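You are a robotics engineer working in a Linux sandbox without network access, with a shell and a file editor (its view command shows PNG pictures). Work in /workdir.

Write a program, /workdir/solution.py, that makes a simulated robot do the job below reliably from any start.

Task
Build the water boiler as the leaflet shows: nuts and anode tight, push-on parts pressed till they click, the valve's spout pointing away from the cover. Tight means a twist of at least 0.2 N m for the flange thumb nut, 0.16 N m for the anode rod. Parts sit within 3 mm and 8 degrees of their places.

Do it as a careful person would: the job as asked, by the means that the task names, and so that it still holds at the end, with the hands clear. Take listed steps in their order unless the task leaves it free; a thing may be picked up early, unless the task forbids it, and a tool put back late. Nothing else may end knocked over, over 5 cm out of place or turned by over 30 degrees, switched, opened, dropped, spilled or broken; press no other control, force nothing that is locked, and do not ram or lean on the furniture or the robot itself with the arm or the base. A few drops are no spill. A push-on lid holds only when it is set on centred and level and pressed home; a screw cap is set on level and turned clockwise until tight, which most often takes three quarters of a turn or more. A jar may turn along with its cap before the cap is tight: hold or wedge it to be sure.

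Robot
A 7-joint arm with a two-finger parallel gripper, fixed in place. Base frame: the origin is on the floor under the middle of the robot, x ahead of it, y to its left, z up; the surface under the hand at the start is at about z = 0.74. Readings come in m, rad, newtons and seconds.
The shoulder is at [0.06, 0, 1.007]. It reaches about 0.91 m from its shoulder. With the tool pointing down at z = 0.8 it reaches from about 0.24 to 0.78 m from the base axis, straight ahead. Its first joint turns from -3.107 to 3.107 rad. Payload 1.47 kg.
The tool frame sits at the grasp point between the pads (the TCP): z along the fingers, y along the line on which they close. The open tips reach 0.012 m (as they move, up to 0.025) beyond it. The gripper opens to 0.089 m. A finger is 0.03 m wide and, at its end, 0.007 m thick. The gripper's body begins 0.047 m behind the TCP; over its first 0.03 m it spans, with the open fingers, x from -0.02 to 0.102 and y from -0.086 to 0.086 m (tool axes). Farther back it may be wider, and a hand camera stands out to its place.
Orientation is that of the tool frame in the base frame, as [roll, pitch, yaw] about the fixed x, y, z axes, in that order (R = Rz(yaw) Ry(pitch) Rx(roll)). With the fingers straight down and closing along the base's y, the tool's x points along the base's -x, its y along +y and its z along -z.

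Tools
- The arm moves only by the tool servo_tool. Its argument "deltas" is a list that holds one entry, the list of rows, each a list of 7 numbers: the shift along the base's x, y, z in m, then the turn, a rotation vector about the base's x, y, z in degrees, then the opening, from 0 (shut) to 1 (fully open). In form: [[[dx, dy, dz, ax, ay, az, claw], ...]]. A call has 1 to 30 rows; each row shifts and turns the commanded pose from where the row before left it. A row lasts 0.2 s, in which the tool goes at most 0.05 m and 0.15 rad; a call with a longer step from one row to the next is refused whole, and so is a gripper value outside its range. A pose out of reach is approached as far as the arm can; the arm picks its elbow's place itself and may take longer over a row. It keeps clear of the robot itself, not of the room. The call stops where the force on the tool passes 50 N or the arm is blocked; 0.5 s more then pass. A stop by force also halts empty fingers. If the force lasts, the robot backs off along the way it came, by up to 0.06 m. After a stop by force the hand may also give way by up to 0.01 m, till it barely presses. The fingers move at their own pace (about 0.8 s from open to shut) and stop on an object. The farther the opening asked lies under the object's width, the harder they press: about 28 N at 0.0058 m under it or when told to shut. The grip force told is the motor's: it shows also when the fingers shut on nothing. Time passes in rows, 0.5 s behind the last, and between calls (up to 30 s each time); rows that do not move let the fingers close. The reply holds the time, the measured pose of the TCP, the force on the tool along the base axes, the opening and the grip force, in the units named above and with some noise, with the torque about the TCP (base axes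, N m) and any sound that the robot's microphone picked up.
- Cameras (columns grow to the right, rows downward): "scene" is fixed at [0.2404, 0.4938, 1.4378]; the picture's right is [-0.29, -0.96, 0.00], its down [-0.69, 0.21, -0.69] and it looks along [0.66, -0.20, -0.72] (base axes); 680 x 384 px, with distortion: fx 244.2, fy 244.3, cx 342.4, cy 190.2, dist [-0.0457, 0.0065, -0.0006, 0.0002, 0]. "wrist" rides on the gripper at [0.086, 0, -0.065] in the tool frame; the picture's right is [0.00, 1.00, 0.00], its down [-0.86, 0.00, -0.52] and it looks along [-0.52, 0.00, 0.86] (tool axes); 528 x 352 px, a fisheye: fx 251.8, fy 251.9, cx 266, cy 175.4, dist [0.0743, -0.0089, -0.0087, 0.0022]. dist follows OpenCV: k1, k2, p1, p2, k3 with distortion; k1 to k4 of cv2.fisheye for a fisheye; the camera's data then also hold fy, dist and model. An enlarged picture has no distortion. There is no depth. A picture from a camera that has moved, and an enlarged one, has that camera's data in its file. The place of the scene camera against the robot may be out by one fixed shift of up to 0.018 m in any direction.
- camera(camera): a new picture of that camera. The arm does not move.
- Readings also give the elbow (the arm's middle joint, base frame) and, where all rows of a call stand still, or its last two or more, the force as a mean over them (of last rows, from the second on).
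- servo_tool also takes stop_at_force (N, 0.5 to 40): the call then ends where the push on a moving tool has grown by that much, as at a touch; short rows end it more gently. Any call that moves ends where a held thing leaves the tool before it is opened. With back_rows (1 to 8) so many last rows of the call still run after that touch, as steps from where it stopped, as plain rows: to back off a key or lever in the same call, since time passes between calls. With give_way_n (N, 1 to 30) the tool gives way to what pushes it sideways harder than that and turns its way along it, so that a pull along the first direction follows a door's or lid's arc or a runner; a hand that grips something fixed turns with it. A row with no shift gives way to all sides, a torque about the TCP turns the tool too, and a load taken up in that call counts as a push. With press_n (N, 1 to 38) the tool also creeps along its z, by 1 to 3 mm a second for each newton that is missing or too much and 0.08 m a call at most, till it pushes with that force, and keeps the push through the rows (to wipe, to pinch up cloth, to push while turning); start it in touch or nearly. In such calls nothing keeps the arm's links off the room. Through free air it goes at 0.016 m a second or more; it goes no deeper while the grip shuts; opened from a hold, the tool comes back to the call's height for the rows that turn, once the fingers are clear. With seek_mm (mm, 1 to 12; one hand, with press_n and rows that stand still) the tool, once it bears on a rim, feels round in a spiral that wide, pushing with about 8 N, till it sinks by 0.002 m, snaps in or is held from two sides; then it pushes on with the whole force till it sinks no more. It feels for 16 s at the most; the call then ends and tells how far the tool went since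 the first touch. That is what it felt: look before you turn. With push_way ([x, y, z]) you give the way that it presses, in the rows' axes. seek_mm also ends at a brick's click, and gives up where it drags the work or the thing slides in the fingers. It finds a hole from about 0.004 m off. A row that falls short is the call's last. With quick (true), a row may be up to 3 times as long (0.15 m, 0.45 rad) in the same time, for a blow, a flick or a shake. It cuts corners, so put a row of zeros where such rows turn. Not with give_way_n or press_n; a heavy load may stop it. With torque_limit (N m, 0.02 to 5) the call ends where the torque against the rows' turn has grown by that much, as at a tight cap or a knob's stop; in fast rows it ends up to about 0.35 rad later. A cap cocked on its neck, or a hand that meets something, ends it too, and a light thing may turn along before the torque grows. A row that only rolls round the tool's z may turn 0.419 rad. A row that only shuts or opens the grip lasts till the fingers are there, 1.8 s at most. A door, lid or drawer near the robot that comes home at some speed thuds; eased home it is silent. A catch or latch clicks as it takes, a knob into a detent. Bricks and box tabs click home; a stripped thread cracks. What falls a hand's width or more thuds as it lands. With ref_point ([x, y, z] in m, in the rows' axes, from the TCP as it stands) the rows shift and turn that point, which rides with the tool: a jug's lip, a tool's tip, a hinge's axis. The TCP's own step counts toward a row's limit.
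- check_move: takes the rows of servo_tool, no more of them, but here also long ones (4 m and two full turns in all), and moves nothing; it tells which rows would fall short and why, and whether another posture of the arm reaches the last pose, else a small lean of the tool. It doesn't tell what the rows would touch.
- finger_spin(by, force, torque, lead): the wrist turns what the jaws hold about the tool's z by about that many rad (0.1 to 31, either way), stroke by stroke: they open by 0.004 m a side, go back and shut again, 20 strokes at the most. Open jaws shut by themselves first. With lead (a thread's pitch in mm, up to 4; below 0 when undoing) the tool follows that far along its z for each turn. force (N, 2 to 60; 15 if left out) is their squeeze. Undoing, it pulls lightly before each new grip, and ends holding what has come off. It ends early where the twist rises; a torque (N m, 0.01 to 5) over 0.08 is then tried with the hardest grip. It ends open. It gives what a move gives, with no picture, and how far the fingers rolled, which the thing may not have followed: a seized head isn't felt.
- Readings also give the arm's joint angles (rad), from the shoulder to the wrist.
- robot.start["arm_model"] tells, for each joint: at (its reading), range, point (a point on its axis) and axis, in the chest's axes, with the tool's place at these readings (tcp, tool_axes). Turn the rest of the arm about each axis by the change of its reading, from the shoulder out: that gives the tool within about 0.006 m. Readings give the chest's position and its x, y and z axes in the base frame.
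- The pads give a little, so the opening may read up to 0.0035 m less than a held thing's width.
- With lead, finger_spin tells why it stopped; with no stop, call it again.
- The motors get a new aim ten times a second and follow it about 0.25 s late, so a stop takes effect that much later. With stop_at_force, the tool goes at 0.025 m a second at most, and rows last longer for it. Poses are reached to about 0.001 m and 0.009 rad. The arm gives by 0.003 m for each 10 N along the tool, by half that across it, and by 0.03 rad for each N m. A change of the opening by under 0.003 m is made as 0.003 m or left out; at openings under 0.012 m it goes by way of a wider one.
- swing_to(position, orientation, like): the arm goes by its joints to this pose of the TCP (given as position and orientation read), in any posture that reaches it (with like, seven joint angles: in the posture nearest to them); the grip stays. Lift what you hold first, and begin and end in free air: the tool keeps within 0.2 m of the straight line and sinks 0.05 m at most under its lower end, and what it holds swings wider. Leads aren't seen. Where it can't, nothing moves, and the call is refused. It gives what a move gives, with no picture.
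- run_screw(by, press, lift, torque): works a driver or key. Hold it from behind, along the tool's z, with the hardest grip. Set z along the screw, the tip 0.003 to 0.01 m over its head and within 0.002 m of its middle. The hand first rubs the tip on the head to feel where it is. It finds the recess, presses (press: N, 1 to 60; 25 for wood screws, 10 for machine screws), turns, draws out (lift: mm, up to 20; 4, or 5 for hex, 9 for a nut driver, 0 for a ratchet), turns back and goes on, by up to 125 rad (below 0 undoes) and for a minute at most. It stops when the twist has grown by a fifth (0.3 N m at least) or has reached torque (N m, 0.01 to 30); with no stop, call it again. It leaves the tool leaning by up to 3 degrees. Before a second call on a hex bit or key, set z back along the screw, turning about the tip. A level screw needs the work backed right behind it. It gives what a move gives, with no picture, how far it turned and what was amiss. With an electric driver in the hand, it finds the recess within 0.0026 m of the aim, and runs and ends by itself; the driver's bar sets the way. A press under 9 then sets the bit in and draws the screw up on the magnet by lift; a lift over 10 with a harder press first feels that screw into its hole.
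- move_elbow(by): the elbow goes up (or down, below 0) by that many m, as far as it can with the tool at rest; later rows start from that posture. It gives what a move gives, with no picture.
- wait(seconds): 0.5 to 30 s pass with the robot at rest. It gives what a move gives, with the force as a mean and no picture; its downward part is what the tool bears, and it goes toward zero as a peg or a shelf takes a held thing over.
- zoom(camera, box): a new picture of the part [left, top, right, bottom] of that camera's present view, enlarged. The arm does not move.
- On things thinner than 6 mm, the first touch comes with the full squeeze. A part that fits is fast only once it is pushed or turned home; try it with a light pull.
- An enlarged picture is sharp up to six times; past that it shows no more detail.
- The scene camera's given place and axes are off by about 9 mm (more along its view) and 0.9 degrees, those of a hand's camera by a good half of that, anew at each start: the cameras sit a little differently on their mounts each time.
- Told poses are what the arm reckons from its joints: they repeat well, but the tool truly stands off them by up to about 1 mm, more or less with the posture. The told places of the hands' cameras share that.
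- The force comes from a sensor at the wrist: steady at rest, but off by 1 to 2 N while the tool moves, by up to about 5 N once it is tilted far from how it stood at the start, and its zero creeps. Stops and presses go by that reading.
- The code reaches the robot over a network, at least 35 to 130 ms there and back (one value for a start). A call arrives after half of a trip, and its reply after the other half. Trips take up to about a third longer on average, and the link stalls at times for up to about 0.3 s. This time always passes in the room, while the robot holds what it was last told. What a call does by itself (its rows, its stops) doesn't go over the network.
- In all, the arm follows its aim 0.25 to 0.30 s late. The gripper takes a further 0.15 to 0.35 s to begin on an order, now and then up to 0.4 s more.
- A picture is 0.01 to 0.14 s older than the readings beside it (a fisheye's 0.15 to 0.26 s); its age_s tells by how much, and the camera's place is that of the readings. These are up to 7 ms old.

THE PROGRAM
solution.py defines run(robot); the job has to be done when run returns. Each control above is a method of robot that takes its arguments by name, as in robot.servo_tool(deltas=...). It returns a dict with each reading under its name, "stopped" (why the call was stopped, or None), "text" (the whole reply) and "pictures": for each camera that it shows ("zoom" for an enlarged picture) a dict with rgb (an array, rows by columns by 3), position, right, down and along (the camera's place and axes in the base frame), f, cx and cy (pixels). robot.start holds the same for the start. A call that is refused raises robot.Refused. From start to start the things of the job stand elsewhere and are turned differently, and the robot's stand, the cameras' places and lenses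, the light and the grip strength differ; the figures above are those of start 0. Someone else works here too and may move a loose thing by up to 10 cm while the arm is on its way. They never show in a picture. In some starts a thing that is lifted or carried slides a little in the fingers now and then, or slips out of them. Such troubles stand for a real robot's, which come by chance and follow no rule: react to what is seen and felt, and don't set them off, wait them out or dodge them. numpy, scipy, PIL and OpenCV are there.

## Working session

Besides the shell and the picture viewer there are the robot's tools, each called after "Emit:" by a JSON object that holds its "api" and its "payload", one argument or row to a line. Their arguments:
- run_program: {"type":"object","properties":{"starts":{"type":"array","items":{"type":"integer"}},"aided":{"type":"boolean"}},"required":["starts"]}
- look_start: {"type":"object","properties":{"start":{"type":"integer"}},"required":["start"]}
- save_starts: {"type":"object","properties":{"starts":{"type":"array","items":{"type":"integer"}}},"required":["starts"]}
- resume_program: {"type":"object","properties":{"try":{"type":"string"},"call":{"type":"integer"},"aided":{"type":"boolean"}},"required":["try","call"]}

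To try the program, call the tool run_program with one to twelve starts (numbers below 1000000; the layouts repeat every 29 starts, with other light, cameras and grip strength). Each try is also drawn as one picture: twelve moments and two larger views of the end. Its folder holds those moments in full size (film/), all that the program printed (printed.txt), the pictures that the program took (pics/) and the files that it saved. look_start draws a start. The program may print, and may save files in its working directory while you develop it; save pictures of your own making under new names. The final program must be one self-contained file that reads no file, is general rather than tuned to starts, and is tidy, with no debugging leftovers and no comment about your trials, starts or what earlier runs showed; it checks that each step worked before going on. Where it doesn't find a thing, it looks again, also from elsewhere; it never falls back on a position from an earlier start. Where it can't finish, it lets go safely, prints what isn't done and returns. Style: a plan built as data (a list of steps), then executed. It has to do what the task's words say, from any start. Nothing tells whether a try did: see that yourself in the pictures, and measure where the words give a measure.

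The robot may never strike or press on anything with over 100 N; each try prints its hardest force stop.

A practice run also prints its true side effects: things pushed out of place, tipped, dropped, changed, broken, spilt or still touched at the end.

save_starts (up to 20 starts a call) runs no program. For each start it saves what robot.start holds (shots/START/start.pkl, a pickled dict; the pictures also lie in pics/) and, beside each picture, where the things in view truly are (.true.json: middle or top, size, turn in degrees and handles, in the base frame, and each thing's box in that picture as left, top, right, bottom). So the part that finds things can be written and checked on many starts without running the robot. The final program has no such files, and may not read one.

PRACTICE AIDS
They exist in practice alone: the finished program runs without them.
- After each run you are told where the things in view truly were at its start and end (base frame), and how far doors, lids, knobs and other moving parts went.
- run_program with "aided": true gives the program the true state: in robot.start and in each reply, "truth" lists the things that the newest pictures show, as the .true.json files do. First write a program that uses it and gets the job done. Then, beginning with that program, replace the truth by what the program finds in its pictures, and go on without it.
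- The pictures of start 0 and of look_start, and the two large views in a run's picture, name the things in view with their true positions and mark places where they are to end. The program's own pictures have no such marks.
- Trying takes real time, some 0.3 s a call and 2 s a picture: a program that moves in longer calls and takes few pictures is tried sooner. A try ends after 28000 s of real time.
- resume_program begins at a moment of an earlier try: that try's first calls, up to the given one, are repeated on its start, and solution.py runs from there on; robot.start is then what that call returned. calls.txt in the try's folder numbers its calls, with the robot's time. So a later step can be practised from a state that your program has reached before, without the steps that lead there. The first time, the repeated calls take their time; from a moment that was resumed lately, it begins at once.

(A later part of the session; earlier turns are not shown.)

Emit:
{"api": "run_program", "payload": {
  "starts": [116,123,126,129,134,140,125,127,128,130,136,137]
}}

```text
start 116: the program ran to its end; ended at 2410 s after 1004 calls; force stops 0; side effects: none; picture: runs/027_start116/film.png
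truly, at the start (base frame, m): boiler tank middle [0.505, 0.05, 0.812], turned -91.0 degrees; flange gasket middle [0.679, -0.133, 0.746], turned -87.0 degrees; heating element middle [0.356, -0.414, 0.794], turned -85.0 degrees; insulating bush middle [0.342, 0.352, 0.746], turned -173.0 degrees; insulating bush middle [0.531, 0.25, 0.746], turned 11.0 degrees; insulating bush middle [0.414, 0.47, 0.746], turned 83.0 degrees; insulating bush middle [0.309, 0.188, 0.746], turned -112.0 degrees; red pipe collar middle [0.334, 0.093, 0.745], turned 51.0 degrees; blue pipe collar middle [0.533, 0.489, 0.745], turned -131.0 degrees; flange thumb nut middle [0.298, -0.116, 0.747], turned 12.0 degrees; flange thumb nut middle [0.354, -0.178, 0.747], turned -82.0 degrees; flange thumb nut middle [0.65, -0.362, 0.747], turned 51.0 degrees; rod thermostat middle [0.651, -0.004, 0.759], turned 74.0 degrees; terminal cover middle [0.729, 0.37, 0.779], turned 119.0 degrees; thermostat knob middle [0.595, 0.521, 0.749], turned -94.0 degrees; anode rod middle [0.269, -0.249, 0.749], turned -129.0 degrees
truly, at the end (base frame, m): boiler tank middle [0.505, 0.051, 0.812], turned -91.0 degrees; red pipe collar middle [0.553, -0.072, 0.845], turned -173.0 degrees; blue pipe collar middle [0.453, -0.071, 0.845], turned 156.0 degrees; terminal cover middle [0.506, 0.121, 0.879], turned 88.0 degrees; thermostat knob middle [0.506, 0.121, 0.929], turned -125.0 degrees; anode cap middle [0.524, -0.002, 0.853], turned 31.0 degrees; pilot lens middle [0.444, 0.0, 0.853], turned -75.0 degrees; safety valve middle [0.453, -0.078, 0.882], turned -92.0 degrees; pipe end cap middle [0.553, -0.072, 0.868], turned 83.0 degrees; rod holder middle [0.538, -0.237, 0.785], turned -91.0 degrees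; element holder middle [0.356, -0.414, 0.777], turned -85.0 degrees

start 123: the program ran to its end; ended at 2570 s after 1204 calls; force stops 0; side effects: none; picture: runs/027_start123/film.png
truly, at the start (base frame, m): boiler tank middle [0.501, 0.052, 0.812], turned -95.0 degrees; flange gasket middle [0.583, -0.29, 0.746], turned 132.0 degrees; heating element middle [0.3, -0.368, 0.794], turned -95.0 degrees; insulating bush middle [0.65, 0.162, 0.746], turned 111.0 degrees; insulating bush middle [0.397, 0.207, 0.746], turned -104.0 degrees; insulating bush middle [0.312, 0.226, 0.746], turned 117.0 degrees; insulating bush middle [0.416, 0.248, 0.746], turned 98.0 degrees; red pipe collar middle [0.316, 0.03, 0.745], turned 105.0 degrees; blue pipe collar middle [0.398, 0.303, 0.745], turned -47.0 degrees; flange thumb nut middle [0.335, -0.049, 0.747], turned -56.0 degrees; flange thumb nut middle [0.654, -0.324, 0.747], turned -105.0 degrees; flange thumb nut middle [0.281, -0.253, 0.747], turned 64.0 degrees; flange thumb nut middle [0.294, -0.175, 0.747], turned -69.0 degrees; rod thermostat middle [0.423, -0.31, 0.759], turned 96.0 degrees; terminal cover middle [0.567, 0.316, 0.779], turned -81.0 degrees; thermostat knob middle [0.329, 0.283, 0.749], turned 23.0 degrees
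truly, at the end (base frame, m): boiler tank middle [0.501, 0.052, 0.812], turned -95.0 degrees; red pipe collar middle [0.539, -0.074, 0.846], turned 66.0 degrees; blue pipe collar middle [0.44, -0.064, 0.845], turned -98.0 degrees; terminal cover middle [0.507, 0.122, 0.879], turned -95.0 degrees; thermostat knob middle [0.507, 0.122, 0.928], turned -12.0 degrees; anode cap middle [0.516, -0.001, 0.853], turned 140.0 degrees; pilot lens middle [0.436, 0.006, 0.853], turned -79.0 degrees; safety valve middle [0.439, -0.072, 0.882], turned -96.0 degrees; pipe end cap middle [0.539, -0.074, 0.868], turned -99.0 degrees; rod holder middle [0.498, -0.252, 0.785], turned -96.0 degrees; element holder middle [0.3, -0.368, 0.777], turned -95.0 degrees

start 126: the program ran to its end; ended at 2287 s after 983 calls; force stops 0; side effects: boiler rods was pushed out of place; picture: runs/027_start126/film.png
truly, at the start (base frame, m): boiler tank middle [0.44, -0.071, 0.812], turned 21.0 degrees; heating element middle [0.56, -0.527, 0.787], turned 165.0 degrees; insulating bush middle [0.25, 0.098, 0.746], turned 65.0 degrees; insulating bush middle [0.438, 0.311, 0.746], turned -130.0 degrees; insulating bush middle [0.339, 0.233, 0.746], turned 107.0 degrees; insulating bush middle [0.312, 0.41, 0.746], turned 63.0 degrees; red pipe collar middle [0.417, 0.391, 0.745], turned 63.0 degrees; blue pipe collar middle [0.256, 0.423, 0.745], turned -120.0 degrees; flange thumb nut middle [0.457, -0.362, 0.747], turned -27.0 degrees; flange thumb nut middle [0.708, -0.295, 0.747], turned -124.0 degrees; flange thumb nut middle [0.371, -0.382, 0.747], turned 4.0 degrees; flange thumb nut middle [0.289, -0.301, 0.747], turned -13.0 degrees; rod thermostat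 middle [0.595, -0.222, 0.759], turned -65.0 degrees; terminal cover middle [0.472, 0.215, 0.779], turned -175.0 degrees; thermostat knob middle [0.266, 0.313, 0.749], turned 129.0 degrees; anode rod middle [0.303, -0.379, 0.751], turned 163.0 degrees
truly, at the end (base frame, m): boiler tank middle [0.44, -0.071, 0.812], turned 21.0 degrees; heating element middle [0.376, -0.096, 0.831], turned -159.0 degrees; insulating bush middle [0.321, -0.072, 0.862], turned 15.0 degrees; insulating bush middle [0.429, -0.12, 0.862], turned 115.0 degrees; insulating bush middle [0.351, -0.151, 0.862], turned 38.0 degrees; insulating bush middle [0.399, -0.042, 0.862], turned -22.0 degrees; red pipe collar middle [0.417, 0.391, 0.745], turned 63.0 degrees; blue pipe collar middle [0.256, 0.423, 0.745], turned -120.0 degrees; flange thumb nut middle [0.399, -0.042, 0.875], turned 1.0 degrees; flange thumb nut middle [0.429, -0.12, 0.875], turned -117.0 degrees; flange thumb nut middle [0.35, -0.15, 0.875], turned 15.0 degrees; flange thumb nut middle [0.321, -0.071, 0.875], turned 12.0 degrees; rod thermostat middle [0.39, -0.361, 0.759], turned 180.0 degrees; terminal cover middle [0.472, 0.215, 0.779], turned -175.0 degrees; thermostat knob middle [0.266, 0.313, 0.749], turned 129.0 degrees; anode rod middle [0.482, -0.034, 0.818], turned -5.0 degrees

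start 129: the program ran to its end; ended at 2713 s after 1200 calls; force stops 0; side effects: none; picture: runs/027_start129/film.png
truly, at the start (base frame, m): boiler tank middle [0.433, 0.348, 0.812], turned -43.0 degrees; flange gasket middle [0.476, 0.089, 0.746], turned 67.0 degrees; heating element middle [0.757, -0.002, 0.794], turned -57.0 degrees; insulating bush middle [0.4, 0.211, 0.746], turned -151.0 degrees; insulating bush middle [0.595, 0.425, 0.746], turned 31.0 degrees; insulating bush middle [0.223, 0.492, 0.746], turned 101.0 degrees; insulating bush middle [0.33, 0.512, 0.746], turned 118.0 degrees; red pipe collar middle [0.249, 0.731, 0.745], turned -53.0 degrees; blue pipe collar middle [0.177, 0.414, 0.745], turned -32.0 degrees; flange thumb nut middle [0.284, 0.279, 0.747], turned -144.0 degrees; flange thumb nut middle [0.36, 0.169, 0.747], turned -116.0 degrees; flange thumb nut middle [0.704, 0.263, 0.747], turned -1.0 degrees; flange thumb nut middle [0.79, 0.251, 0.747], turned 132.0 degrees; rod thermostat middle [0.54, 0.154, 0.759], turned -145.0 degrees; terminal cover middle [0.433, 0.668, 0.779], turned 132.0 degrees; thermostat knob middle [0.106, 0.598, 0.749], turned 163.0 degrees
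truly, at the end (base frame, m): boiler tank middle [0.433, 0.347, 0.812], turned -43.0 degrees; red pipe collar middle [0.556, 0.301, 0.845], turned -94.0 degrees; blue pipe collar middle [0.489, 0.228, 0.845], turned -63.0 degrees; terminal cover middle [0.381, 0.395, 0.879], turned 135.0 degrees; thermostat knob middle [0.381, 0.395, 0.929], turned 121.0 degrees; anode cap middle [0.484, 0.327, 0.853], turned 50.0 degrees; pilot lens middle [0.43, 0.268, 0.853], turned 17.0 degrees; safety valve middle [0.494, 0.223, 0.882], turned -44.0 degrees; pipe end cap middle [0.556, 0.301, 0.868], turned 64.0 degrees; rod holder middle [0.683, 0.192, 0.785], turned -43.0 degrees

start 134: the program ran to its end; ended at 2627 s after 1271 calls; force stops 0; side effects: none; picture: runs/027_start134/film.png
truly, at the start (base frame, m): boiler tank middle [0.478, 0.084, 0.812], turned 93.0 degrees; flange gasket middle [0.512, -0.4, 0.746], turned 65.0 degrees; heating element middle [0.388, -0.382, 0.794], turned -81.0 degrees; insulating bush middle [0.321, 0.316, 0.746], turned 52.0 degrees; insulating bush middle [0.281, 0.105, 0.746], turned -7.0 degrees; insulating bush middle [0.36, 0.415, 0.746], turned -67.0 degrees; insulating bush middle [0.282, 0.498, 0.746], turned 120.0 degrees; red pipe collar middle [0.299, 0.429, 0.745], turned -83.0 degrees; blue pipe collar middle [0.325, 0.165, 0.745], turned -18.0 degrees; flange thumb nut middle [0.312, -0.05, 0.747], turned -138.0 degrees; flange thumb nut middle [0.617, -0.185, 0.747], turned 146.0 degrees; flange thumb nut middle [0.355, -0.283, 0.747], turned -45.0 degrees; flange thumb nut middle [0.639, -0.302, 0.747], turned 163.0 degrees; rod thermostat middle [0.674, -0.047, 0.759], turned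 -132.0 degrees; terminal cover middle [0.546, 0.384, 0.779], turned 105.0 degrees; thermostat knob middle [0.411, 0.599, 0.749], turned 175.0 degrees
truly, at the end (base frame, m): boiler tank middle [0.478, 0.084, 0.812], turned 93.0 degrees; red pipe collar middle [0.423, 0.203, 0.845], turned 144.0 degrees; blue pipe collar middle [0.522, 0.208, 0.845], turned 60.0 degrees; terminal cover middle [0.482, 0.014, 0.879], turned 92.0 degrees; thermostat knob middle [0.482, 0.014, 0.929], turned 100.0 degrees; anode cap middle [0.456, 0.135, 0.853], turned 22.0 degrees; pilot lens middle [0.536, 0.139, 0.853], turned -10.0 degrees; safety valve middle [0.522, 0.216, 0.883], turned 93.0 degrees; pipe end cap middle [0.422, 0.203, 0.868], turned -51.0 degrees; water boiler leaflet middle [0.832, 0.171, 0.873], turned -83.0 degrees

start 140: the program ran to its end; ended at 2460 s after 1118 calls; force stops 0; side effects: none; picture: runs/027_start140/film.png
truly, at the start (base frame, m): boiler tank middle [0.434, -0.004, 0.812], turned -85.0 degrees; flange gasket middle [0.247, -0.06, 0.746], turned -11.0 degrees; heating element middle [0.359, -0.479, 0.794], turned -90.0 degrees; insulating bush middle [0.224, 0.287, 0.746], turned -129.0 degrees; insulating bush middle [0.561, 0.125, 0.746], turned 101.0 degrees; insulating bush middle [0.291, 0.125, 0.746], turned 46.0 degrees; insulating bush middle [0.235, 0.14, 0.746], turned -158.0 degrees; red pipe collar middle [0.608, 0.181, 0.745], turned -20.0 degrees; blue pipe collar middle [0.439, 0.475, 0.745], turned 161.0 degrees; flange thumb nut middle [0.396, -0.23, 0.747], turned -29.0 degrees; flange thumb nut middle [0.309, -0.272, 0.747], turned 70.0 degrees; flange thumb nut middle [0.439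, -0.3, 0.747], turned 178.0 degrees; flange thumb nut middle [0.559, -0.425, 0.747], turned -159.0 degrees; rod thermostat middle [0.592, -0.206, 0.759], turned -130.0 degrees; terminal cover middle [0.41, 0.305, 0.779], turned 135.0 degrees; thermostat knob middle [0.289, 0.037, 0.749], turned -6.0 degrees
truly, at the end (base frame, m): boiler tank middle [0.434, -0.004, 0.812], turned -85.0 degrees; red pipe collar middle [0.495, -0.121, 0.845], turned 18.0 degrees; blue pipe collar middle [0.395, -0.131, 0.845], turned 136.0 degrees; terminal cover middle [0.427, 0.065, 0.879], turned 95.0 degrees; thermostat knob middle [0.427, 0.065, 0.929], turned 149.0 degrees; anode cap middle [0.458, -0.054, 0.853], turned 163.0 degrees; pilot lens middle [0.379, -0.062, 0.853], turned -67.0 degrees; safety valve middle [0.396, -0.138, 0.882], turned -84.0 degrees; pipe end cap middle [0.495, -0.121, 0.868], turned -86.0 degrees; rod holder middle [0.516, -0.288, 0.785], turned -85.0 degrees; element holder middle [0.359, -0.479, 0.777], turned -90.0 degrees

start 125: the program ran to its end; ended at 2594 s after 1218 calls; force stops 0; side effects: none; picture: runs/027_start125/film.png
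truly, at the start (base frame, m): boiler tank middle [0.394, 0.362, 0.812], turned -52.0 degrees; flange gasket middle [0.427, 0.069, 0.746], turned 40.0 degrees; heating element middle [0.54, -0.043, 0.794], turned -45.0 degrees; insulating bush middle [0.248, 0.286, 0.746], turned 76.0 degrees; insulating bush middle [0.074, 0.52, 0.746], turned -167.0 degrees; insulating bush middle [0.138, 0.694, 0.746], turned 5.0 degrees; insulating bush middle [0.214, 0.477, 0.746], turned -40.0 degrees; red pipe collar middle [0.075, 0.671, 0.745], turned 61.0 degrees; blue pipe collar middle [0.157, 0.319, 0.745], turned -173.0 degrees; flange thumb nut middle [0.516, 0.062, 0.747], turned -96.0 degrees; flange thumb nut middle [0.653, 0.266, 0.747], turned -174.0 degrees; flange thumb nut middle [0.753, 0.161, 0.747], turned -30.0 degrees; flange thumb nut middle [0.314, 0.168, 0.747], turned 9.0 degrees; rod thermostat middle [0.744, 0.034, 0.759], turned -165.0 degrees; terminal cover middle [0.285, 0.618, 0.779], turned -59.0 degrees; thermostat knob middle [0.038, 0.618, 0.749], turned -49.0 degrees
truly, at the end (base frame, m): boiler tank middle [0.394, 0.362, 0.812], turned -52.0 degrees; red pipe collar middle [0.508, 0.297, 0.845], turned 40.0 degrees; blue pipe collar middle [0.429, 0.236, 0.845], turned 154.0 degrees; terminal cover middle [0.35, 0.418, 0.879], turned -52.0 degrees; thermostat knob middle [0.351, 0.418, 0.928], turned -101.0 degrees; anode cap middle [0.441, 0.334, 0.853], turned -78.0 degrees; pilot lens middle [0.379, 0.285, 0.853], turned -37.0 degrees; safety valve middle [0.434, 0.23, 0.882], turned -53.0 degrees; pipe end cap middle [0.508, 0.297, 0.868], turned 162.0 degrees; rod holder middle [0.584, 0.171, 0.785], turned -50.0 degrees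; element holder middle [0.54, -0.043, 0.777], turned -45.0 degrees

start 127: the program ran to its end; ended at 2730 s after 1351 calls; force stops 0; side effects: none; picture: runs/027_start127/film.png
truly, at the start (base frame, m): boiler tank middle [0.437, -0.014, 0.812], turned 4.0 degrees; flange gasket middle [0.366, -0.174, 0.746], turned -28.0 degrees; heating element middle [0.344, -0.419, 0.794], turned -91.0 degrees; insulating bush middle [0.603, 0.164, 0.746], turned -133.0 degrees; insulating bush middle [0.33, 0.141, 0.746], turned -29.0 degrees; insulating bush middle [0.484, 0.134, 0.746], turned 63.0 degrees; red pipe collar middle [0.372, 0.402, 0.745], turned -41.0 degrees; blue pipe collar middle [0.528, 0.42, 0.745], turned 136.0 degrees; flange thumb nut middle [0.307, -0.27, 0.747], turned -89.0 degrees; flange thumb nut middle [0.392, -0.268, 0.747], turned -123.0 degrees; flange thumb nut middle [0.257, -0.452, 0.747], turned -95.0 degrees; flange thumb nut middle [0.431, -0.483, 0.747], turned -96.0 degrees; rod thermostat middle [0.631, -0.276, 0.759], turned 47.0 degrees; terminal cover middle [0.513, 0.285, 0.779], turned 166.0 degrees; thermostat knob middle [0.66, 0.488, 0.749], turned -177.0 degrees; anode rod middle [0.651, -0.353, 0.751], turned -6.0 degrees
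truly, at the end (base frame, m): boiler tank middle [0.436, -0.014, 0.812], turned 4.0 degrees; red pipe collar middle [0.555, 0.045, 0.845], turned -129.0 degrees; blue pipe collar middle [0.562, -0.054, 0.845], turned 128.0 degrees; terminal cover middle [0.366, -0.019, 0.879], turned 95.0 degrees; thermostat knob middle [0.366, -0.019, 0.929], turned 51.0 degrees; anode cap middle [0.487, 0.01, 0.853], turned -45.0 degrees; pilot lens middle [0.493, -0.07, 0.853], turned 4.0 degrees; safety valve middle [0.57, -0.054, 0.882], turned 5.0 degrees; pipe end cap middle [0.554, 0.045, 0.868], turned 168.0 degrees; rod holder middle [0.522, -0.272, 0.785], turned -91.0 degrees; water boiler leaflet middle [0.818, 0.058, 0.873], turned -82.0 degrees

start 128: the program ran to its end; ended at 2275 s after 1002 calls; force stops 0; side effects: none; picture: runs/027_start128/film.png
truly, at the start (base frame, m): boiler tank middle [0.506, 0.128, 0.812], turned -91.0 degrees; flange gasket middle [0.7, -0.177, 0.746], turned -84.0 degrees; heating element middle [0.408, -0.315, 0.794], turned -87.0 degrees; insulating bush middle [0.629, 0.271, 0.746], turned 151.0 degrees; insulating bush middle [0.328, 0.401, 0.746], turned -41.0 degrees; insulating bush middle [0.277, 0.462, 0.746], turned -57.0 degrees; insulating bush middle [0.439, 0.41, 0.746], turned 18.0 degrees; red pipe collar middle [0.372, 0.623, 0.745], turned 37.0 degrees; blue pipe collar middle [0.613, 0.523, 0.745], turned 95.0 degrees; flange thumb nut middle [0.507, -0.226, 0.747], turned 0.0 degrees; flange thumb nut middle [0.334, 0.005, 0.747], turned 4.0 degrees; flange thumb nut middle [0.641, -0.353, 0.747], turned -141.0 degrees; flange thumb nut middle [0.55, -0.428, 0.747], turned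 23.0 degrees; rod thermostat middle [0.526, -0.283, 0.759], turned 116.0 degrees; terminal cover middle [0.658, 0.422, 0.779], turned 102.0 degrees; thermostat knob middle [0.408, 0.344, 0.749], turned -27.0 degrees
truly, at the end (base frame, m): boiler tank middle [0.506, 0.128, 0.812], turned -91.0 degrees; red pipe collar middle [0.555, 0.005, 0.845], turned 16.0 degrees; blue pipe collar middle [0.455, 0.006, 0.845], turned 49.0 degrees; terminal cover middle [0.507, 0.198, 0.879], turned 90.0 degrees; thermostat knob middle [0.507, 0.198, 0.929], turned -75.0 degrees; anode cap middle [0.525, 0.075, 0.853], turned 89.0 degrees; pilot lens middle [0.445, 0.076, 0.853], turned -47.0 degrees; safety valve middle [0.455, -0.001, 0.882], turned -90.0 degrees; pipe end cap middle [0.554, 0.005, 0.868], turned 18.0 degrees; rod holder middle [0.575, -0.158, 0.785], turned -74.0 degrees; element holder middle [0.408, -0.315, 0.777], turned -87.0 degrees

start 130: the program ran to its end; ended at 2513 s after 1197 calls; force stops 1, the hardest at 50 N; side effects: none; picture: runs/027_start130/film.png
truly, at the start (base frame, m): boiler tank middle [0.492, -0.004, 0.812], turned -84.0 degrees; flange gasket middle [0.353, -0.192, 0.746], turned 39.0 degrees; heating element middle [0.442, -0.353, 0.794], turned -85.0 degrees; insulating bush middle [0.657, 0.009, 0.746], turned -21.0 degrees; insulating bush middle [0.326, 0.284, 0.746], turned 109.0 degrees; insulating bush middle [0.442, 0.313, 0.746], turned -114.0 degrees; insulating bush middle [0.4, 0.545, 0.746], turned -13.0 degrees; red pipe collar middle [0.306, 0.201, 0.745], turned -17.0 degrees; blue pipe collar middle [0.445, 0.382, 0.745], turned 107.0 degrees; flange thumb nut middle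 [0.353, -0.404, 0.747], turned 73.0 degrees; flange thumb nut middle [0.327, -0.115, 0.747], turned 125.0 degrees; flange thumb nut middle [0.358, -0.271, 0.747], turned 19.0 degrees; flange thumb nut middle [0.71, -0.264, 0.747], turned -41.0 degrees; rod thermostat middle [0.357, 0.006, 0.759], turned -117.0 degrees; terminal cover middle [0.558, 0.262, 0.779], turned 111.0 degrees; thermostat knob middle [0.434, 0.236, 0.749], turned 21.0 degrees
truly, at the end (base frame, m): boiler tank middle [0.492, -0.004, 0.812], turned -84.0 degrees; red pipe collar middle [0.554, -0.12, 0.845], turned -173.0 degrees; blue pipe collar middle [0.454, -0.131, 0.845], turned 68.0 degrees; terminal cover middle [0.484, 0.065, 0.879], turned 96.0 degrees; thermostat knob middle [0.484, 0.065, 0.929], turned -13.0 degrees; anode cap middle [0.517, -0.054, 0.853], turned 132.0 degrees; pilot lens middle [0.437, -0.062, 0.853], turned -92.0 degrees; safety valve middle [0.456, -0.138, 0.882], turned -84.0 degrees; pipe end cap middle [0.554, -0.12, 0.868], turned 26.0 degrees; rod holder middle [0.577, -0.287, 0.785], turned -84.0 degrees; element holder middle [0.442, -0.353, 0.777], turned -85.0 degrees

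start 136: the program ran to its end; ended at 3449 s after 1702 calls; force stops 0; side effects: none; picture: runs/027_start136/film.png
truly, at the start (base frame, m): boiler tank middle [0.422, -0.022, 0.812], turned 11.0 degrees; flange gasket middle [0.692, -0.43, 0.746], turned -89.0 degrees; heating element middle [0.382, -0.478, 0.794], turned -83.0 degrees; insulating bush middle [0.373, 0.189, 0.746], turned -137.0 degrees; insulating bush middle [0.271, 0.15, 0.746], turned -20.0 degrees; insulating bush middle [0.44, 0.348, 0.746], turned 135.0 degrees; insulating bush middle [0.298, 0.234, 0.746], turned -71.0 degrees; red pipe collar middle [0.239, 0.351, 0.745], turned 156.0 degrees; blue pipe collar middle [0.356, 0.404, 0.745], turned 52.0 degrees; flange thumb nut middle [0.619, -0.287, 0.747], turned -110.0 degrees; flange thumb nut middle [0.333, -0.245, 0.747], turned -175.0 degrees; flange thumb nut middle [0.418, -0.209, 0.747], turned -66.0 degrees; flange thumb nut middle [0.552, -0.143, 0.747], turned -69.0 degrees; rod thermostat middle [0.658, -0.176, 0.759], turned 157.0 degrees; terminal cover middle [0.595, 0.43, 0.779], turned -167.0 degrees; thermostat knob middle [0.451, 0.232, 0.749], turned -89.0 degrees
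truly, at the end (base frame, m): boiler tank middle [0.422, -0.023, 0.812], turned 10.0 degrees; red pipe collar middle [0.532, 0.048, 0.845], turned -26.0 degrees; blue pipe collar middle [0.551, -0.051, 0.845], turned -133.0 degrees; terminal cover middle [0.353, -0.036, 0.879], turned -170.0 degrees; thermostat knob middle [0.353, -0.036, 0.929], turned -128.0 degrees; anode cap middle [0.469, 0.006, 0.853], turned 86.0 degrees; pilot lens middle [0.484, -0.073, 0.853], turned 151.0 degrees; safety valve middle [0.558, -0.049, 0.882], turned 10.0 degrees; pipe end cap middle [0.532, 0.048, 0.868], turned -49.0 degrees; rod holder middle [0.556, -0.268, 0.785], turned -83.0 degrees; water boiler leaflet middle [0.819, 0.025, 0.873], turned -83.0 degrees

start 137: the program ran to its end; ended at 2218 s after 976 calls; force stops 0; side effects: none; picture: runs/027_start137/film.png
truly, at the start (base frame, m): boiler tank middle [0.429, 0.355, 0.812], turned -43.0 degrees; flange gasket middle [0.651, 0.357, 0.746], turned 94.0 degrees; heating element middle [0.631, -0.019, 0.794], turned -49.0 degrees; insulating bush middle [0.015, 0.623, 0.746], turned 28.0 degrees; insulating bush middle [0.251, 0.31, 0.746], turned -159.0 degrees; insulating bush middle [0.046, 0.524, 0.746], turned 123.0 degrees; insulating bush middle [0.057, 0.678, 0.746], turned 13.0 degrees; red pipe collar middle [0.159, 0.536, 0.745], turned 78.0 degrees; blue pipe collar middle [0.112, 0.613, 0.745], turned 12.0 degrees; flange thumb nut middle [0.797, 0.209, 0.747], turned -81.0 degrees; flange thumb nut middle [0.351, 0.235, 0.747], turned 160.0 degrees; flange thumb nut middle [0.482, 0.143, 0.747], turned -43.0 degrees; flange thumb nut middle [0.566, 0.124, 0.747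], turned 13.0 degrees; rod thermostat middle [0.568, 0.47, 0.759], turned -127.0 degrees; terminal cover middle [0.341, 0.622, 0.779], turned -40.0 degrees; thermostat knob middle [0.188, 0.439, 0.749], turned 159.0 degrees
truly, at the end (base frame, m): boiler tank middle [0.429, 0.355, 0.812], turned -43.0 degrees; red pipe collar middle [0.553, 0.309, 0.845], turned 128.0 degrees; blue pipe collar middle [0.486, 0.235, 0.845], turned -12.0 degrees; terminal cover middle [0.378, 0.402, 0.879], turned -44.0 degrees; thermostat knob middle [0.378, 0.402, 0.929], turned 116.0 degrees; anode cap middle [0.481, 0.334, 0.853], turned 47.0 degrees; pilot lens middle [0.427, 0.275, 0.853], turned 15.0 degrees; safety valve middle [0.491, 0.23, 0.882], turned -40.0 degrees; pipe end cap middle [0.553, 0.309, 0.868], turned 180.0 degrees; rod holder middle [0.68, 0.199, 0.785], turned -43.0 degrees; element holder middle [0.631, -0.019, 0.777], turned -49.0 degrees
```

```bash
cd /workdir; cp -al runs/027_* keep/; ./tr.sh 027 14
```

```text
116: The boiler is built.
    [428] swing_to REFUSED it found no way there; nothing moved
  TROUBLE[428] swing_to was refused (it found no way there; nothing moved) [<genexpr>, <genexpr>, view_from_above, swing, call]
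    [786]  {stop_at_force: 10} f [-0.1, -0.3, 1.4] w 0.0284 0.0 | stopped in row 3: the held thing left the tool
  TROUBLE[786] the red collar is not in the fingers [put_on, fetch, take, check_hold]
123: The boiler is built.
  TROUBLE[454] the fingers did not close on the anode as they should [put_on, fetch, restage, take]
  TROUBLE[1055] the valve does not sit as it should [attempt]
     x2
125: The boiler is built.
  TROUBLE[231] the fingers did not close on the bush as they should [attempt, put_on, fetch, take]
  TROUBLE[374] the nut is not in the fingers [put_on, insert, travel, glide, check_hold]
    [375]  {stop_at_force: 15} f [-1.1, -0.8, -0.6] w 0.016 0.0 | stopped in row 1: the held thing left the tool
  TROUBLE[457] the nut is not in the fingers [put_on, insert, travel, glide, check_hold]
    [458]  {stop_at_force: 15} f [-0.7, -0.4, -0.6] w 0.0184 0.0 | stopped in row 1: the held thing left the tool
    [607]  {} f [-1.4, 0.6, -1.2] w 0.0052 0.0 | heard: thud / stopped in row 4: the held thing left the tool
  TROUBLE[607] the anode is not in the fingers [restage, set_down, travel, glide, check_hold]
126: Not done: thermostat, anode cap, cover, lamp, knob
  TROUBLE[157] the fingers did not close on the element as they should [attempt, put_on, fetch, take]
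    [197]  {} f [-0.7, -0.9, 0.7] w 0.0237 0.0 | stopped in row 17: the held thing left the tool
  TROUBLE[197] the element is not in the fingers [put_on, insert, travel, glide, check_hold]
  TROUBLE[678] the fingers met something on the way to the thermostat [attempt, put_on, fetch, take]
     x5
127: The boiler is built.
  TROUBLE[566] the fingers met something on the way to the anode [attempt, put_on, fetch, take]
    [602]  {} f [0.6, 1.4, -0.3] w 0.0213 0.0 | stopped in row 5: the held thing left the tool
  TROUBLE[602] the anode is not in the fingers [put_on, insert, travel, glide, check_hold]
128: The boiler is built.
129: The boiler is built.
  TROUBLE[631] the thermostat did not go into its place [attempt, put_on, insert]
  TROUBLE[951] the blue collar is caught on its way [attempt, put_on]
130: The boiler is built.
    [294]  {} f [0.1, -0.2, -0.1] w 0.0183 0.0 | stopped in row 3: the held thing left the tool
  TROUBLE[294] the nut is not in the fingers [put_on, insert, travel, glide, check_hold]
134: The boiler is built.
  TROUBLE[272] the fingers did not close on the bush as they should [attempt, put_on, fetch, take]
  TROUBLE[494] the arm did not get where it was going (None) [fetch, take, travel, glide]
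    [727]  {} f [0.0, -0.2, -0.6] w 0.0292 0.0 | stopped in row 3: the held thing left the tool
  TROUBLE[727] the anode cap is not in the fingers [put_on, insert, travel, glide, check_hold]
136: The boiler is built.
    [544]  {} f [0.3, -0.2, 0.3] w 0.0176 0.1 | stopped in row 3: the held thing left the tool
  TROUBLE[544] the nut is not in the fingers [put_on, insert, travel, glide, check_hold]
    [682]  {} f [-1.2, 0.2, 0.9] w 0.0184 0.1 | stopped in row 30: the held thing left the tool
  TROUBLE[682] the nut is not in the fingers [restage, set_down, travel, glide, check_hold]
    [937]  {} f [0.1, 0.6, 0.1] w 0.0288 0.0 | stopped in row 2: the held thing left the tool
  TROUBLE[937] the thermostat is not in the fingers [restage, set_down, travel, glide, check_hold]
  TROUBLE[1066] the fingers did not close on the anode cap as they should [attempt, put_on, fetch, take]
  TROUBLE[1227] the lamp is not in the fingers [restage, set_down, travel, glide, check_hold]
    [1229]  {} f [0.0, 0.1, 1.5] w 0.0888 0.0 | heard: thud 
137: The boiler is built.
140: The boiler is built.
  TROUBLE[419] the fingers did not close on the nut as they should [attempt, put_on, fetch, take]
  TROUBLE[497] the fingers did not close on the anode as they should [put_on, fetch, restage, take]
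    [582]  {} f [0.8, -0.1, 0.0] w 0.0207 0.0 | stopped in row 6: the held thing left the tool
  TROUBLE[582] the anode is not in the fingers [put_on, insert, travel, glide, check_hold]
```

View /workdir/runs/027_start126/film.png

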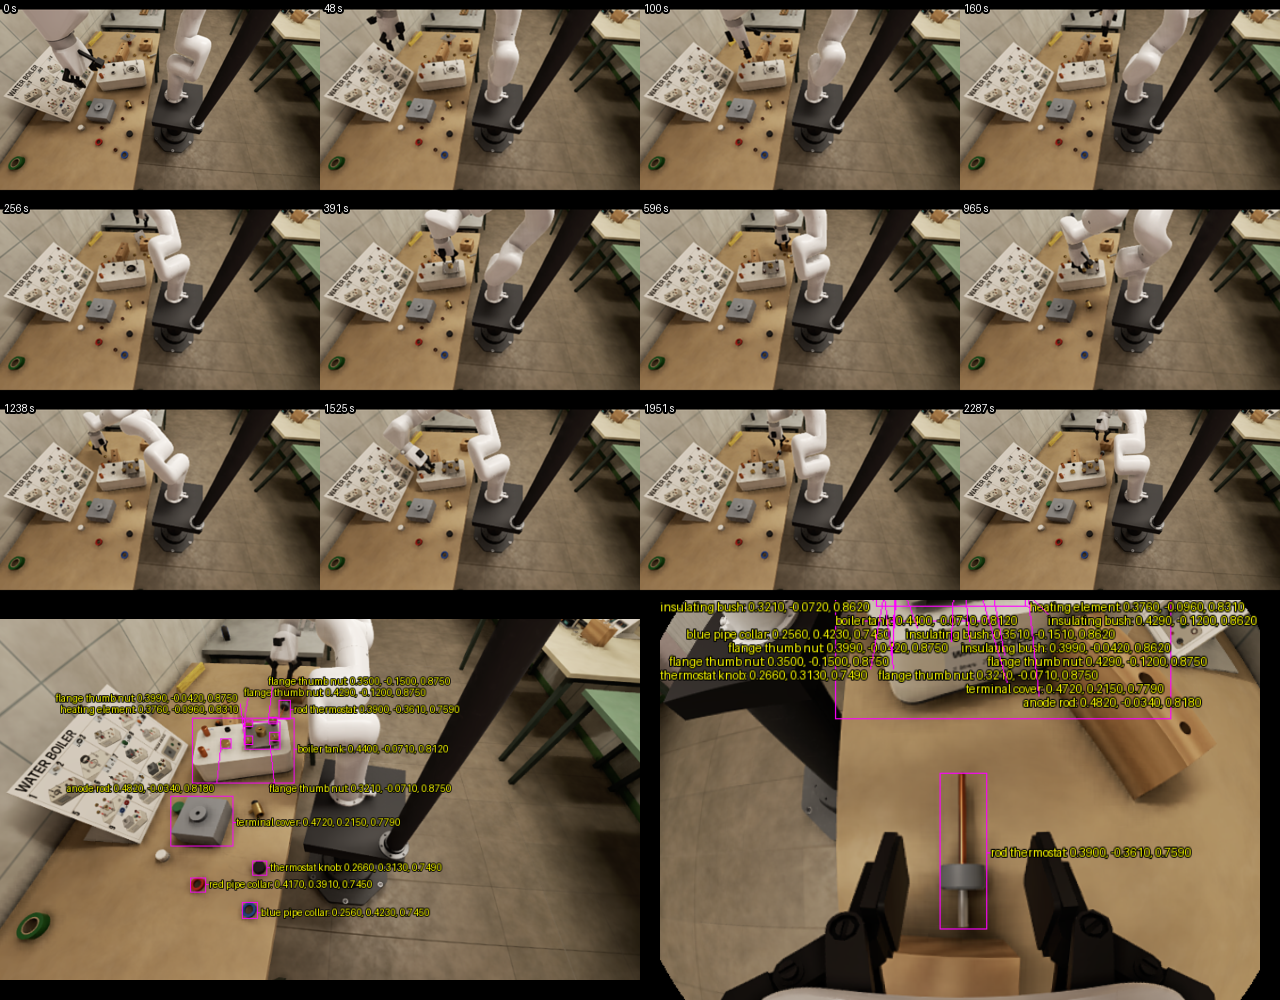

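```bash
cd /workdir && grep -h "^survey" runs/027_*/log.txt | sed -e 's/.*valve:[0-9.]* //' ; ./lg.sh 027 126 "=== element" "=== bush" | grep -v look_at | cut -c1-200 | head -30;  ./lg.sh 027 126 "=== thermostat" | grep -v look_at | cut -c1-200 | head -24; cat src/65_scene.py
```

```text
gasket:0.86 knob:0.94 pipe cap:0.86 lamp:0.90 bush:0.89 bush:0.88 bush:0.87 bush:0.81 nut:0.92 nut:0.88 nut:0.82 nut:0.79
gasket:0.86 knob:0.81 pipe cap:0.84 lamp:0.76 bush:0.82 bush:0.80 bush:0.77 bush:0.69 nut:0.81 nut:0.80 nut:0.76 nut:0.73
gasket:0.96 knob:0.93 pipe cap:0.89 lamp:0.89 bush:0.89 bush:0.89 bush:0.89 bush:0.84 nut:0.89 nut:0.88 nut:0.88 nut:0.80
gasket:0.93 knob:0.84 pipe cap:0.89 lamp:0.89 bush:0.88 bush:0.88 bush:0.87 bush:0.82 nut:0.87 nut:0.80 nut:0.79 nut:0.76
gasket:0.77 knob:0.68 pipe cap:0.79 lamp:0.67 bush:0.75 bush:0.73 bush:0.70 bush:0.66 nut:0.77 nut:0.72 nut:0.69 nut:0.65
gasket:0.92 knob:0.93 pipe cap:0.91 lamp:0.91 bush:0.91 bush:0.91 bush:0.91 bush:0.82 nut:0.90 nut:0.89 nut:0.89 nut:0.87
gasket:0.89 knob:0.86 pipe cap:0.79 lamp:0.82 bush:0.89 bush:0.84 bush:0.82 bush:0.77 nut:0.80 nut:0.76 nut:0.73 nut:0.63
gasket:0.94 knob:0.83 pipe cap:0.90 lamp:0.93 bush:0.92 bush:0.90 bush:0.89 bush:0.88 nut:0.91 nut:0.85 nut:0.82 nut:0.82
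gasket:0.90 knob:0.83 pipe cap:0.83 lamp:0.75 bush:0.86 bush:0.86 bush:0.85 bush:0.74 nut:0.89 nut:0.88 nut:0.82 nut:0.81
gasket:0.62 knob:0.62 pipe cap:0.62 lamp:0.49 bush:0.81 bush:0.80 bush:0.79 bush:0.51 nut:0.70 nut:0.67 nut:0.54 nut:0.53
gasket:0.93 knob:0.91 pipe cap:0.90 lamp:0.89 bush:0.87 bush:0.85 bush:0.83 bush:0.81 nut:0.88 nut:0.76 nut:0.74 nut:0.66
gasket:0.95 knob:0.93 pipe cap:0.91 lamp:0.88 bush:0.87 bush:0.87 bush:0.86 bush:0.80 nut:0.90 nut:0.88 nut:0.87 nut:0.84
=== element [144] t 192.8 cpu 25
 take[148] element at [ 0.561 -0.528 0.786] tilt 0 lean 5 5 roll 0.0 cost 1.1 w 33.8 49.8 grip [ -3.3 -0. 104.2] 
TROUBLE[157] the fingers did not close on the element as they should ['attempt', 'put_on', 'fetch', 'g', 'take']
element: the fingers did not close on the element as they should.
 STUDY[174] element views 3 trust 0.00 at [ 0.561 -0.528 0.786] tilt 0 
 STUDY[186] element views 3 trust 0.68 at [ 0.476 -0.583 0.777] tilt 59 
 take[186] element at [ 0.476 -0.583 0.777] tilt 59 lean 40 -19 roll 0.0 cost 2.4 w 33.8 49.8 grip [27.1 0. 99. ] 
 fit[190] take element d [-0.1 0.1 -0.6] [0.1 0.2 0. ] 0.71
 held w 0.0339 27.5 f [-0.6 -0.5 -3.7] q [-1.3 0.66 0.38 1.82 0.93 0.14 -1.44]
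 [197] sv {} f [-0.7, -0.9, 0.7] w 0.0237 0.0 | stopped in row 17: the held thing left the tool
 foot [ 101.2 -221.9 106.9]
TROUBLE[197] the element is not in the fingers ['put_on', 'insert', 'travel', 'glide', 'check_hold']
element: the element is not in the fingers.
 STUDY[227] element views 5 trust 0.74 at [ 0.561 -0.396 0.777] tilt 59 
 take[227] element at [ 0.561 -0.396 0.777] tilt 59 lean 40 -17 roll -0.29 cost 2.7 w 33.8 49.8 grip [25. 0. 98.6] 
 fit[230] take element d [-0.1 0.6 -0.6] [0.3 0.2 0. ] 0.71
 held w 0.0326 21.2 f [-0.9 -1.1 -4.3] q [-0.44 0.49 -0.14 2.3 0.23 -0.38 0.42]
 fit[243] fit_held element d [-0.5 0.2 -5.3] [-0.7 0.1 -2.1] 0.31
 -> held d [-16.7 -0. 3.6] [-1.5 27.9 -5. ]
 fit[243] sight gasket d [ 0.1 0. -0.1] [ 0. 0. -0.] 0.81
 fit[248] fit_held element d [-0.1 0.4 -0.3] [-0.6 0.2 -0.4] 0.83
 fit[248] sight gasket d [0. 0. 0.] [0. 0. 0.] 0.0
 [251] sv {'stop_at_force': 5} f [-0.6, -0.3, -5.2] w 0.0326 21.0 | stopped in row 16 touch
 foot [-69.8 -0. 43.3]
 release[251] foot [-69.8 -0. 43.3] tilt 0.1 f [-0.6 -0.3 -5.2] 
 fit[256] looks_home element d [ 1.5 0.2 -0.5] [ 0.9 -0.1 -0.3] 0.75
 LOOKS HOME element True
The element is in place.
=== bush [256] t 391.0 cpu 56
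=== thermostat [592] t 1701.2 cpu 104
 STUDY[618] thermostat views 5 trust 0.68 at [ 0.61 -0.216 0.759] tilt 90 
 take[618] thermostat at [ 0.61 -0.216 0.759] tilt 90 lean -5 -5 roll -0.0 cost 3.4 w 19.8 35.8 grip [ 0. 95.1 31.6] 
 fit[622] take thermostat d [-0.6 0.1 0.9] [-0.1 -0. 0.1] 0.81
 held w 0.0198 24.1 f [-0.5 -2.2 -0.9] q [-0.47 0.61 0.18 1.68 -0.19 0.94 -0.54]
 fit[633] fit_held thermostat d [-0.2 0.1 -0.3] [-0.3 0.1 -0.1] 0.86
 [635] sv {'stop_at_force': 4} f [-0.6, -2.1, 0.7] w 0.0198 24.4 | stopped in row 4 touch
 foot [ -96.6 -199.7 18.2]
 release[635] foot [ -96.6 -199.7 18.2] tilt 90.0 f [-0.6 -2.1 0.7] 
 STUDY[671] thermostat views 5 trust 0.83 at [ 0.42 -0.361 0.759] tilt 90 
 take[671] thermostat at [ 0.42 -0.361 0.759] tilt 90 lean 40 -50 roll -0.0 cost 4.1 w 37.0 53.0 grip [72.9 0. 80.9] 
 fit[676] take thermostat d [-0.2 0.1 0. ] [ 0.4 0. -0.2] 0.87
 [678] sv {'stop_at_force': 7} f [-0.5, -2.3, 0.0] w 0.0528 0.0 | stopped in row 8 touch
TROUBLE[678] the fingers met something on the way to the thermostat ['attempt', 'put_on', 'fetch', 'g', 'take']
thermostat: the fingers met something on the way to the thermostat.
 STUDY[710] thermostat views 5 trust 0.82 at [ 0.42 -0.361 0.759] tilt 90 
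 take[710] thermostat at [ 0.42 -0.361 0.759] tilt 90 lean 40 -50 roll -0.0 cost 6.1 w 37.0 53.0 grip [73. 0. 80.8] 
 fit[715] take thermostat d [-0.1 -0.2 -0.2] [ 0.1 -0. -0.3] 0.9
 [717] sv {'stop_at_force': 7} f [-0.4, -2.0, 0.1] w 0.0528 0.1 | stopped in row 8 touch
TROUBLE[717] the fingers met something on the way to the thermostat ['attempt', 'put_on', 'fetch', 'g', 'take']
thermostat: the fingers met something on the way to the thermostat.
 STUDY[750] thermostat views 5 trust 0.82 at [ 0.42 -0.361 0.759] tilt 90 
 take[750] thermostat at [ 0.42 -0.361 0.759] tilt 90 lean 0 0 roll 0.0 cost 0.7 w 37.0 53.0 grip [-95.1 -0. 20.8] 
 fit[754] take thermostat d [-0.3 0.3 0.9] [ 1.3 0. -0.3] 0.74
# ---------------------------------------------------------------- what is where

STOCK = {"tank": 1, "leaflet": 1, "cover": 1, "element": 1, "rack": 1, "stand": 1, "thermostat": 1, "blue collar": 1,
         "red collar": 1, "anode cap": 1, "anode": 1, "valve": 1, "gasket": 1, "knob": 1, "pipe cap": 1, "lamp": 1,
         "bush": 4, "nut": 4}
PARTS = set(STOCK) - {"tank", "leaflet", "rack", "stand"}
PEGS = {"anode", "thermostat", "lamp"}
SURE, FAIR = 0.7, 0.48


def is_toppled(kind, pose):
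    return kind not in PEGS | {"valve"} and tilt(pose) > 20 * DEG


@dataclass(eq=False)
class Thing:
    """Something on the table. While its trust is zero it is lost, and its pose is where it was last seen."""
    kind: str
    shape: Shape
    pose: np.ndarray = None
    trust: float = 0.0
    disturbed: bool = False                      # whether it may have turned over unseen
    misses: list = field(default_factory=list)   # tool poses at which taking it has failed

    @property
    def middle(self):
        return apply(self.pose, self.shape.middle)

    @property
    def skin(self):
        return apply(self.pose, self.shape.skin)

    @property
    def is_doubtful(self):
        return self.kind in PARTS and (self.disturbed or self.trust < SURE or is_toppled(self.kind, self.pose))


@functools.lru_cache(maxsize=100)
def top_of(shape, pose_numbers):
    """The cells under a posed shape, and its heights there."""
    pose = np.reshape(pose_numbers, (4, 4))
    cells = cell_of(apply(pose, shape.skin))
    window = tuple(slice(low, high + 1) for low, high in zip(cells.min(0), cells.max(0)))
    cells = np.moveaxis(np.mgrid[window], 0, -1)
    return window, shape.from_above(pose, place_of(cells.reshape(-1, 2)))[0].reshape(cells.shape[:2])


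class Relief:
    """The heights of all that the hand has to keep clear of, cell by cell."""

    def __init__(self, ground, solids):
        self.heights, self.widened = ground.copy(), {}
        for shape, pose in solids:
            window, heights = top_of(shape, tuple(pose.flat))
            self.heights[window] = np.maximum(self.heights[window], np.rint(heights / MM))

    def room(self, points, margin):
        """How high each point is over all that lies within margin mm of it sideways."""
        if margin not in self.widened:
            size = 2 * round(margin * MM / CELL) + 1
            self.widened[margin] = cv2.dilate(self.heights, cv2.getStructuringElement(cv2.MORPH_ELLIPSE, (size, size)))
        cells = cell_of(points)
        return points[..., 2] - self.widened[margin][cells[..., 0], cells[..., 1]] * MM

    def crowding(self, tool, opening):
        """A cost that is 0 where the hand has ample room and grows to infinity where it would touch."""
        hand, cost = hand_at(opening), 0.0
        for points, gap, margins in ((hand.fingers, 1.8 * MM, (8, 6, 4, 2)), (hand.rest, 5 * MM, (16, 10, 6, 4))):
            points = apply(tool, points)
            cost += next((c for c, m in zip((0, 0.3, 0.8, 2), margins) if self.room(points, m).min() > gap), np.inf)
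        return cost

    def hides(self, point, eye):
        way = eye - point
        return self.room(point + np.outer(np.arange(0.02, norm(way), 0.005), unit(way)), 2).min() < 0


class Scene:
    """The table and the things on it."""

    def __init__(self, shoulder):
        self.shoulder = shoulder
        self.things = [Thing(kind, SHAPES[kind]) for kind, count in STOCK.items() for _ in range(count)]
        self.tank, self.mirages = self.things[0], []   # mirages: points at which a closer look found nothing
        self.inland, self.area, self.ground = None, np.ones(GRID, bool), np.full(GRID, TABLE_Z / MM + 280, np.int16)

    def set_table(self, corners):
        """Takes all that lies well beyond the table's far sides as wall, and the robot's column as a post."""
        table = cells_inside(corners)
        self.inland, self.area = distance_to_zero(table), distance_to_zero(1 - table) < 0.03
        sides = np.roll(corners, -1, axis=0) - corners
        front = np.abs(((self.shoulder[:2] - corners) * unit(sides)[:, ::-1] * [1, -1]).sum(1)).argmin()
        opened = np.roll(corners, -front, axis=0)
        opened[:2] += unit(opened[1] - opened[2])
        beyond = distance_to_zero(1 - cells_inside(opened))
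        self.ground = np.select([beyond > 0.2, beyond > 0], [1500, TABLE_Z / MM + 30], TABLE_Z / MM).astype(np.int16)
        cv2.circle(self.ground, tuple(map(int, cell_of(self.shoulder)[::-1])), round(0.085 / CELL), 1150, -1)

    def of_kind(self, kind):
        return [thing for thing in self.things if thing.kind == kind]

    def solids(self, *but, lost=False):
        return [(t.shape, t.pose) for t in self.things if t.pose is not None and t not in but and (t.trust or lost)]

    def relief(self, *but):
        return Relief(self.ground, self.solids(*but, lost=True))

    def is_taken(self, thing, pose):
        """Whether a known thing fills much of the space that this thing would need."""
        core = apply(pose, thing.shape.middle + 0.8 * (thing.shape.skin[::3] - thing.shape.middle))
        return any((other.shape.distance(other.pose, core) < -MM).mean() > 0.25
                   for other in self.things if other.trust and {thing.kind, other.kind} != {"element", "stand"})

    def is_worth_a_look(self, point):
        return norm((point - self.shoulder)[:2]) < 1.0 and all(norm(point - mirage) > 0.025 for mirage in self.mirages)

    def offers(self, view, thing, count):
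        """Poses at which the pictures show a lost thing, each with its trust, the likeliest first."""
        guesses = [guess for rest in RESTS[thing.kind] for guess in view.guesses(thing, rest, self.area, count)
                   if thing.kind not in PARTS or self.is_worth_a_look(apply(guess[1], thing.shape.middle))]
        slack, best = 3 + min(thing.shape.reach / MM / 20, 7), max([0] + [score for score, _ in guesses])
        fits = [measure(view.pictures, thing, pose, self.solids(), slack) for score, pose in guesses if score > 0.45 * best]
        return sorted(fits, key=lambda fit: 0.2 * is_toppled(thing.kind, fit[0]) - fit[1])

    def search(self, pictures, kinds=STOCK):
        """Looks for lost things in pictures taken from above; the surest finds are booked first."""
        view, offers = TopView(pictures), {}
        for shape, pose in self.solids():
            view.explain(shape, pose)
        for choosy, kind in itertools.product((True, False), STOCK):
            lost = [thing for thing in self.of_kind(kind) if kind in kinds and not thing.trust]
            key = kind, len(self.solids())
            if lost and key not in offers:
                offers[key] = self.offers(view, lost[0], len(lost) + 2)
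            for pose, trust in offers.get(key, []):
                doubtful = SHAPES[kind].reach < 0.08 and (trust < SURE or is_toppled(kind, pose))
                if lost and trust > FAIR and not (choosy and doubtful) and not self.is_taken(lost[0], pose):
                    lost.sort(key=lambda t: 1 if t.pose is None else norm(t.pose[:3, 3] - pose[:3, 3]))
                    thing = lost.pop(0)
                    thing.pose, thing.trust, thing.disturbed = pose, trust, thing.pose is not None
                    view.explain(thing.shape, pose)

    def refresh(self, pictures):
        """Checks the things in pictures from above, and looks for those that have gone."""
        gone = {}
        for thing in (thing for thing in self.things if thing.trust):
            showing = [p for p in pictures if p.sees(thing.skin[::7], self.solids(thing)).mean() > 0.75]
            if showing:
                pose, trust = measure(showing, thing, thing.pose, self.solids(thing), 3)
                if trust < max(0.4, 0.7 * thing.trust):
                    gone[thing] = thing.trust
                elif thing.shape.reach < 0.1 or norm(pose[:3, 3] - thing.pose[:3, 3]) > 5 * MM:
                    thing.pose = pose
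        for thing in gone:
            thing.trust = 0.0
        self.search(pictures, set(STOCK) - PARTS)
        for thing, trust in gone.items():
            if thing.kind not in PARTS and not thing.trust:   # it has not moved, but something lies on it
                thing.trust = trust
        self.search(pictures, PARTS)

    def surprises(self, pictures, thing):
        return [Surprise(picture, self.solids(thing), self.inland > 0) for picture in pictures]

    def suspect(self, pictures, thing):
        """Books a lost part, with little trust, at the likeliest spot where its colours are not accounted for."""
        spots = [spot for surprise in self.surprises(pictures, thing) for spot in surprise.spots(thing.shape)
                 if self.is_worth_a_look(spot[1])]
        if spots:
            thing.pose, thing.trust = shift(*max(spots, key=lambda spot: spot[0])[1] - thing.shape.middle), 0.1

    def free_spots(self, thing):
        """Places on the table that are easy to reach and have room all round, the best first."""
        rise = self.relief(thing).heights * MM - TABLE_Z
        room = np.minimum.reduce([distance_to_zero(rise < 0.003), distance_to_zero(rise < 0.05) - 0.035, self.inland - 0.03])
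        cells = np.argwhere(room[::10, ::10] > 0.7 * thing.shape.reach + 0.005) * 10
        places = place_of(cells)
        cost = (np.maximum(thing.shape.reach + 0.05 - room[tuple(cells.T)], 0) * 10 + norm(places - thing.middle[:2])
                + np.maximum(np.abs(norm(places - self.shoulder[:2]) - 0.5) - 0.08, 0) * 6)
        spots = []
        for place in places[np.argsort(cost)[:700]]:
            if all(norm(place - spot) > 0.1 for spot in spots):
                spots.append(place)
        return spots[:8]
```

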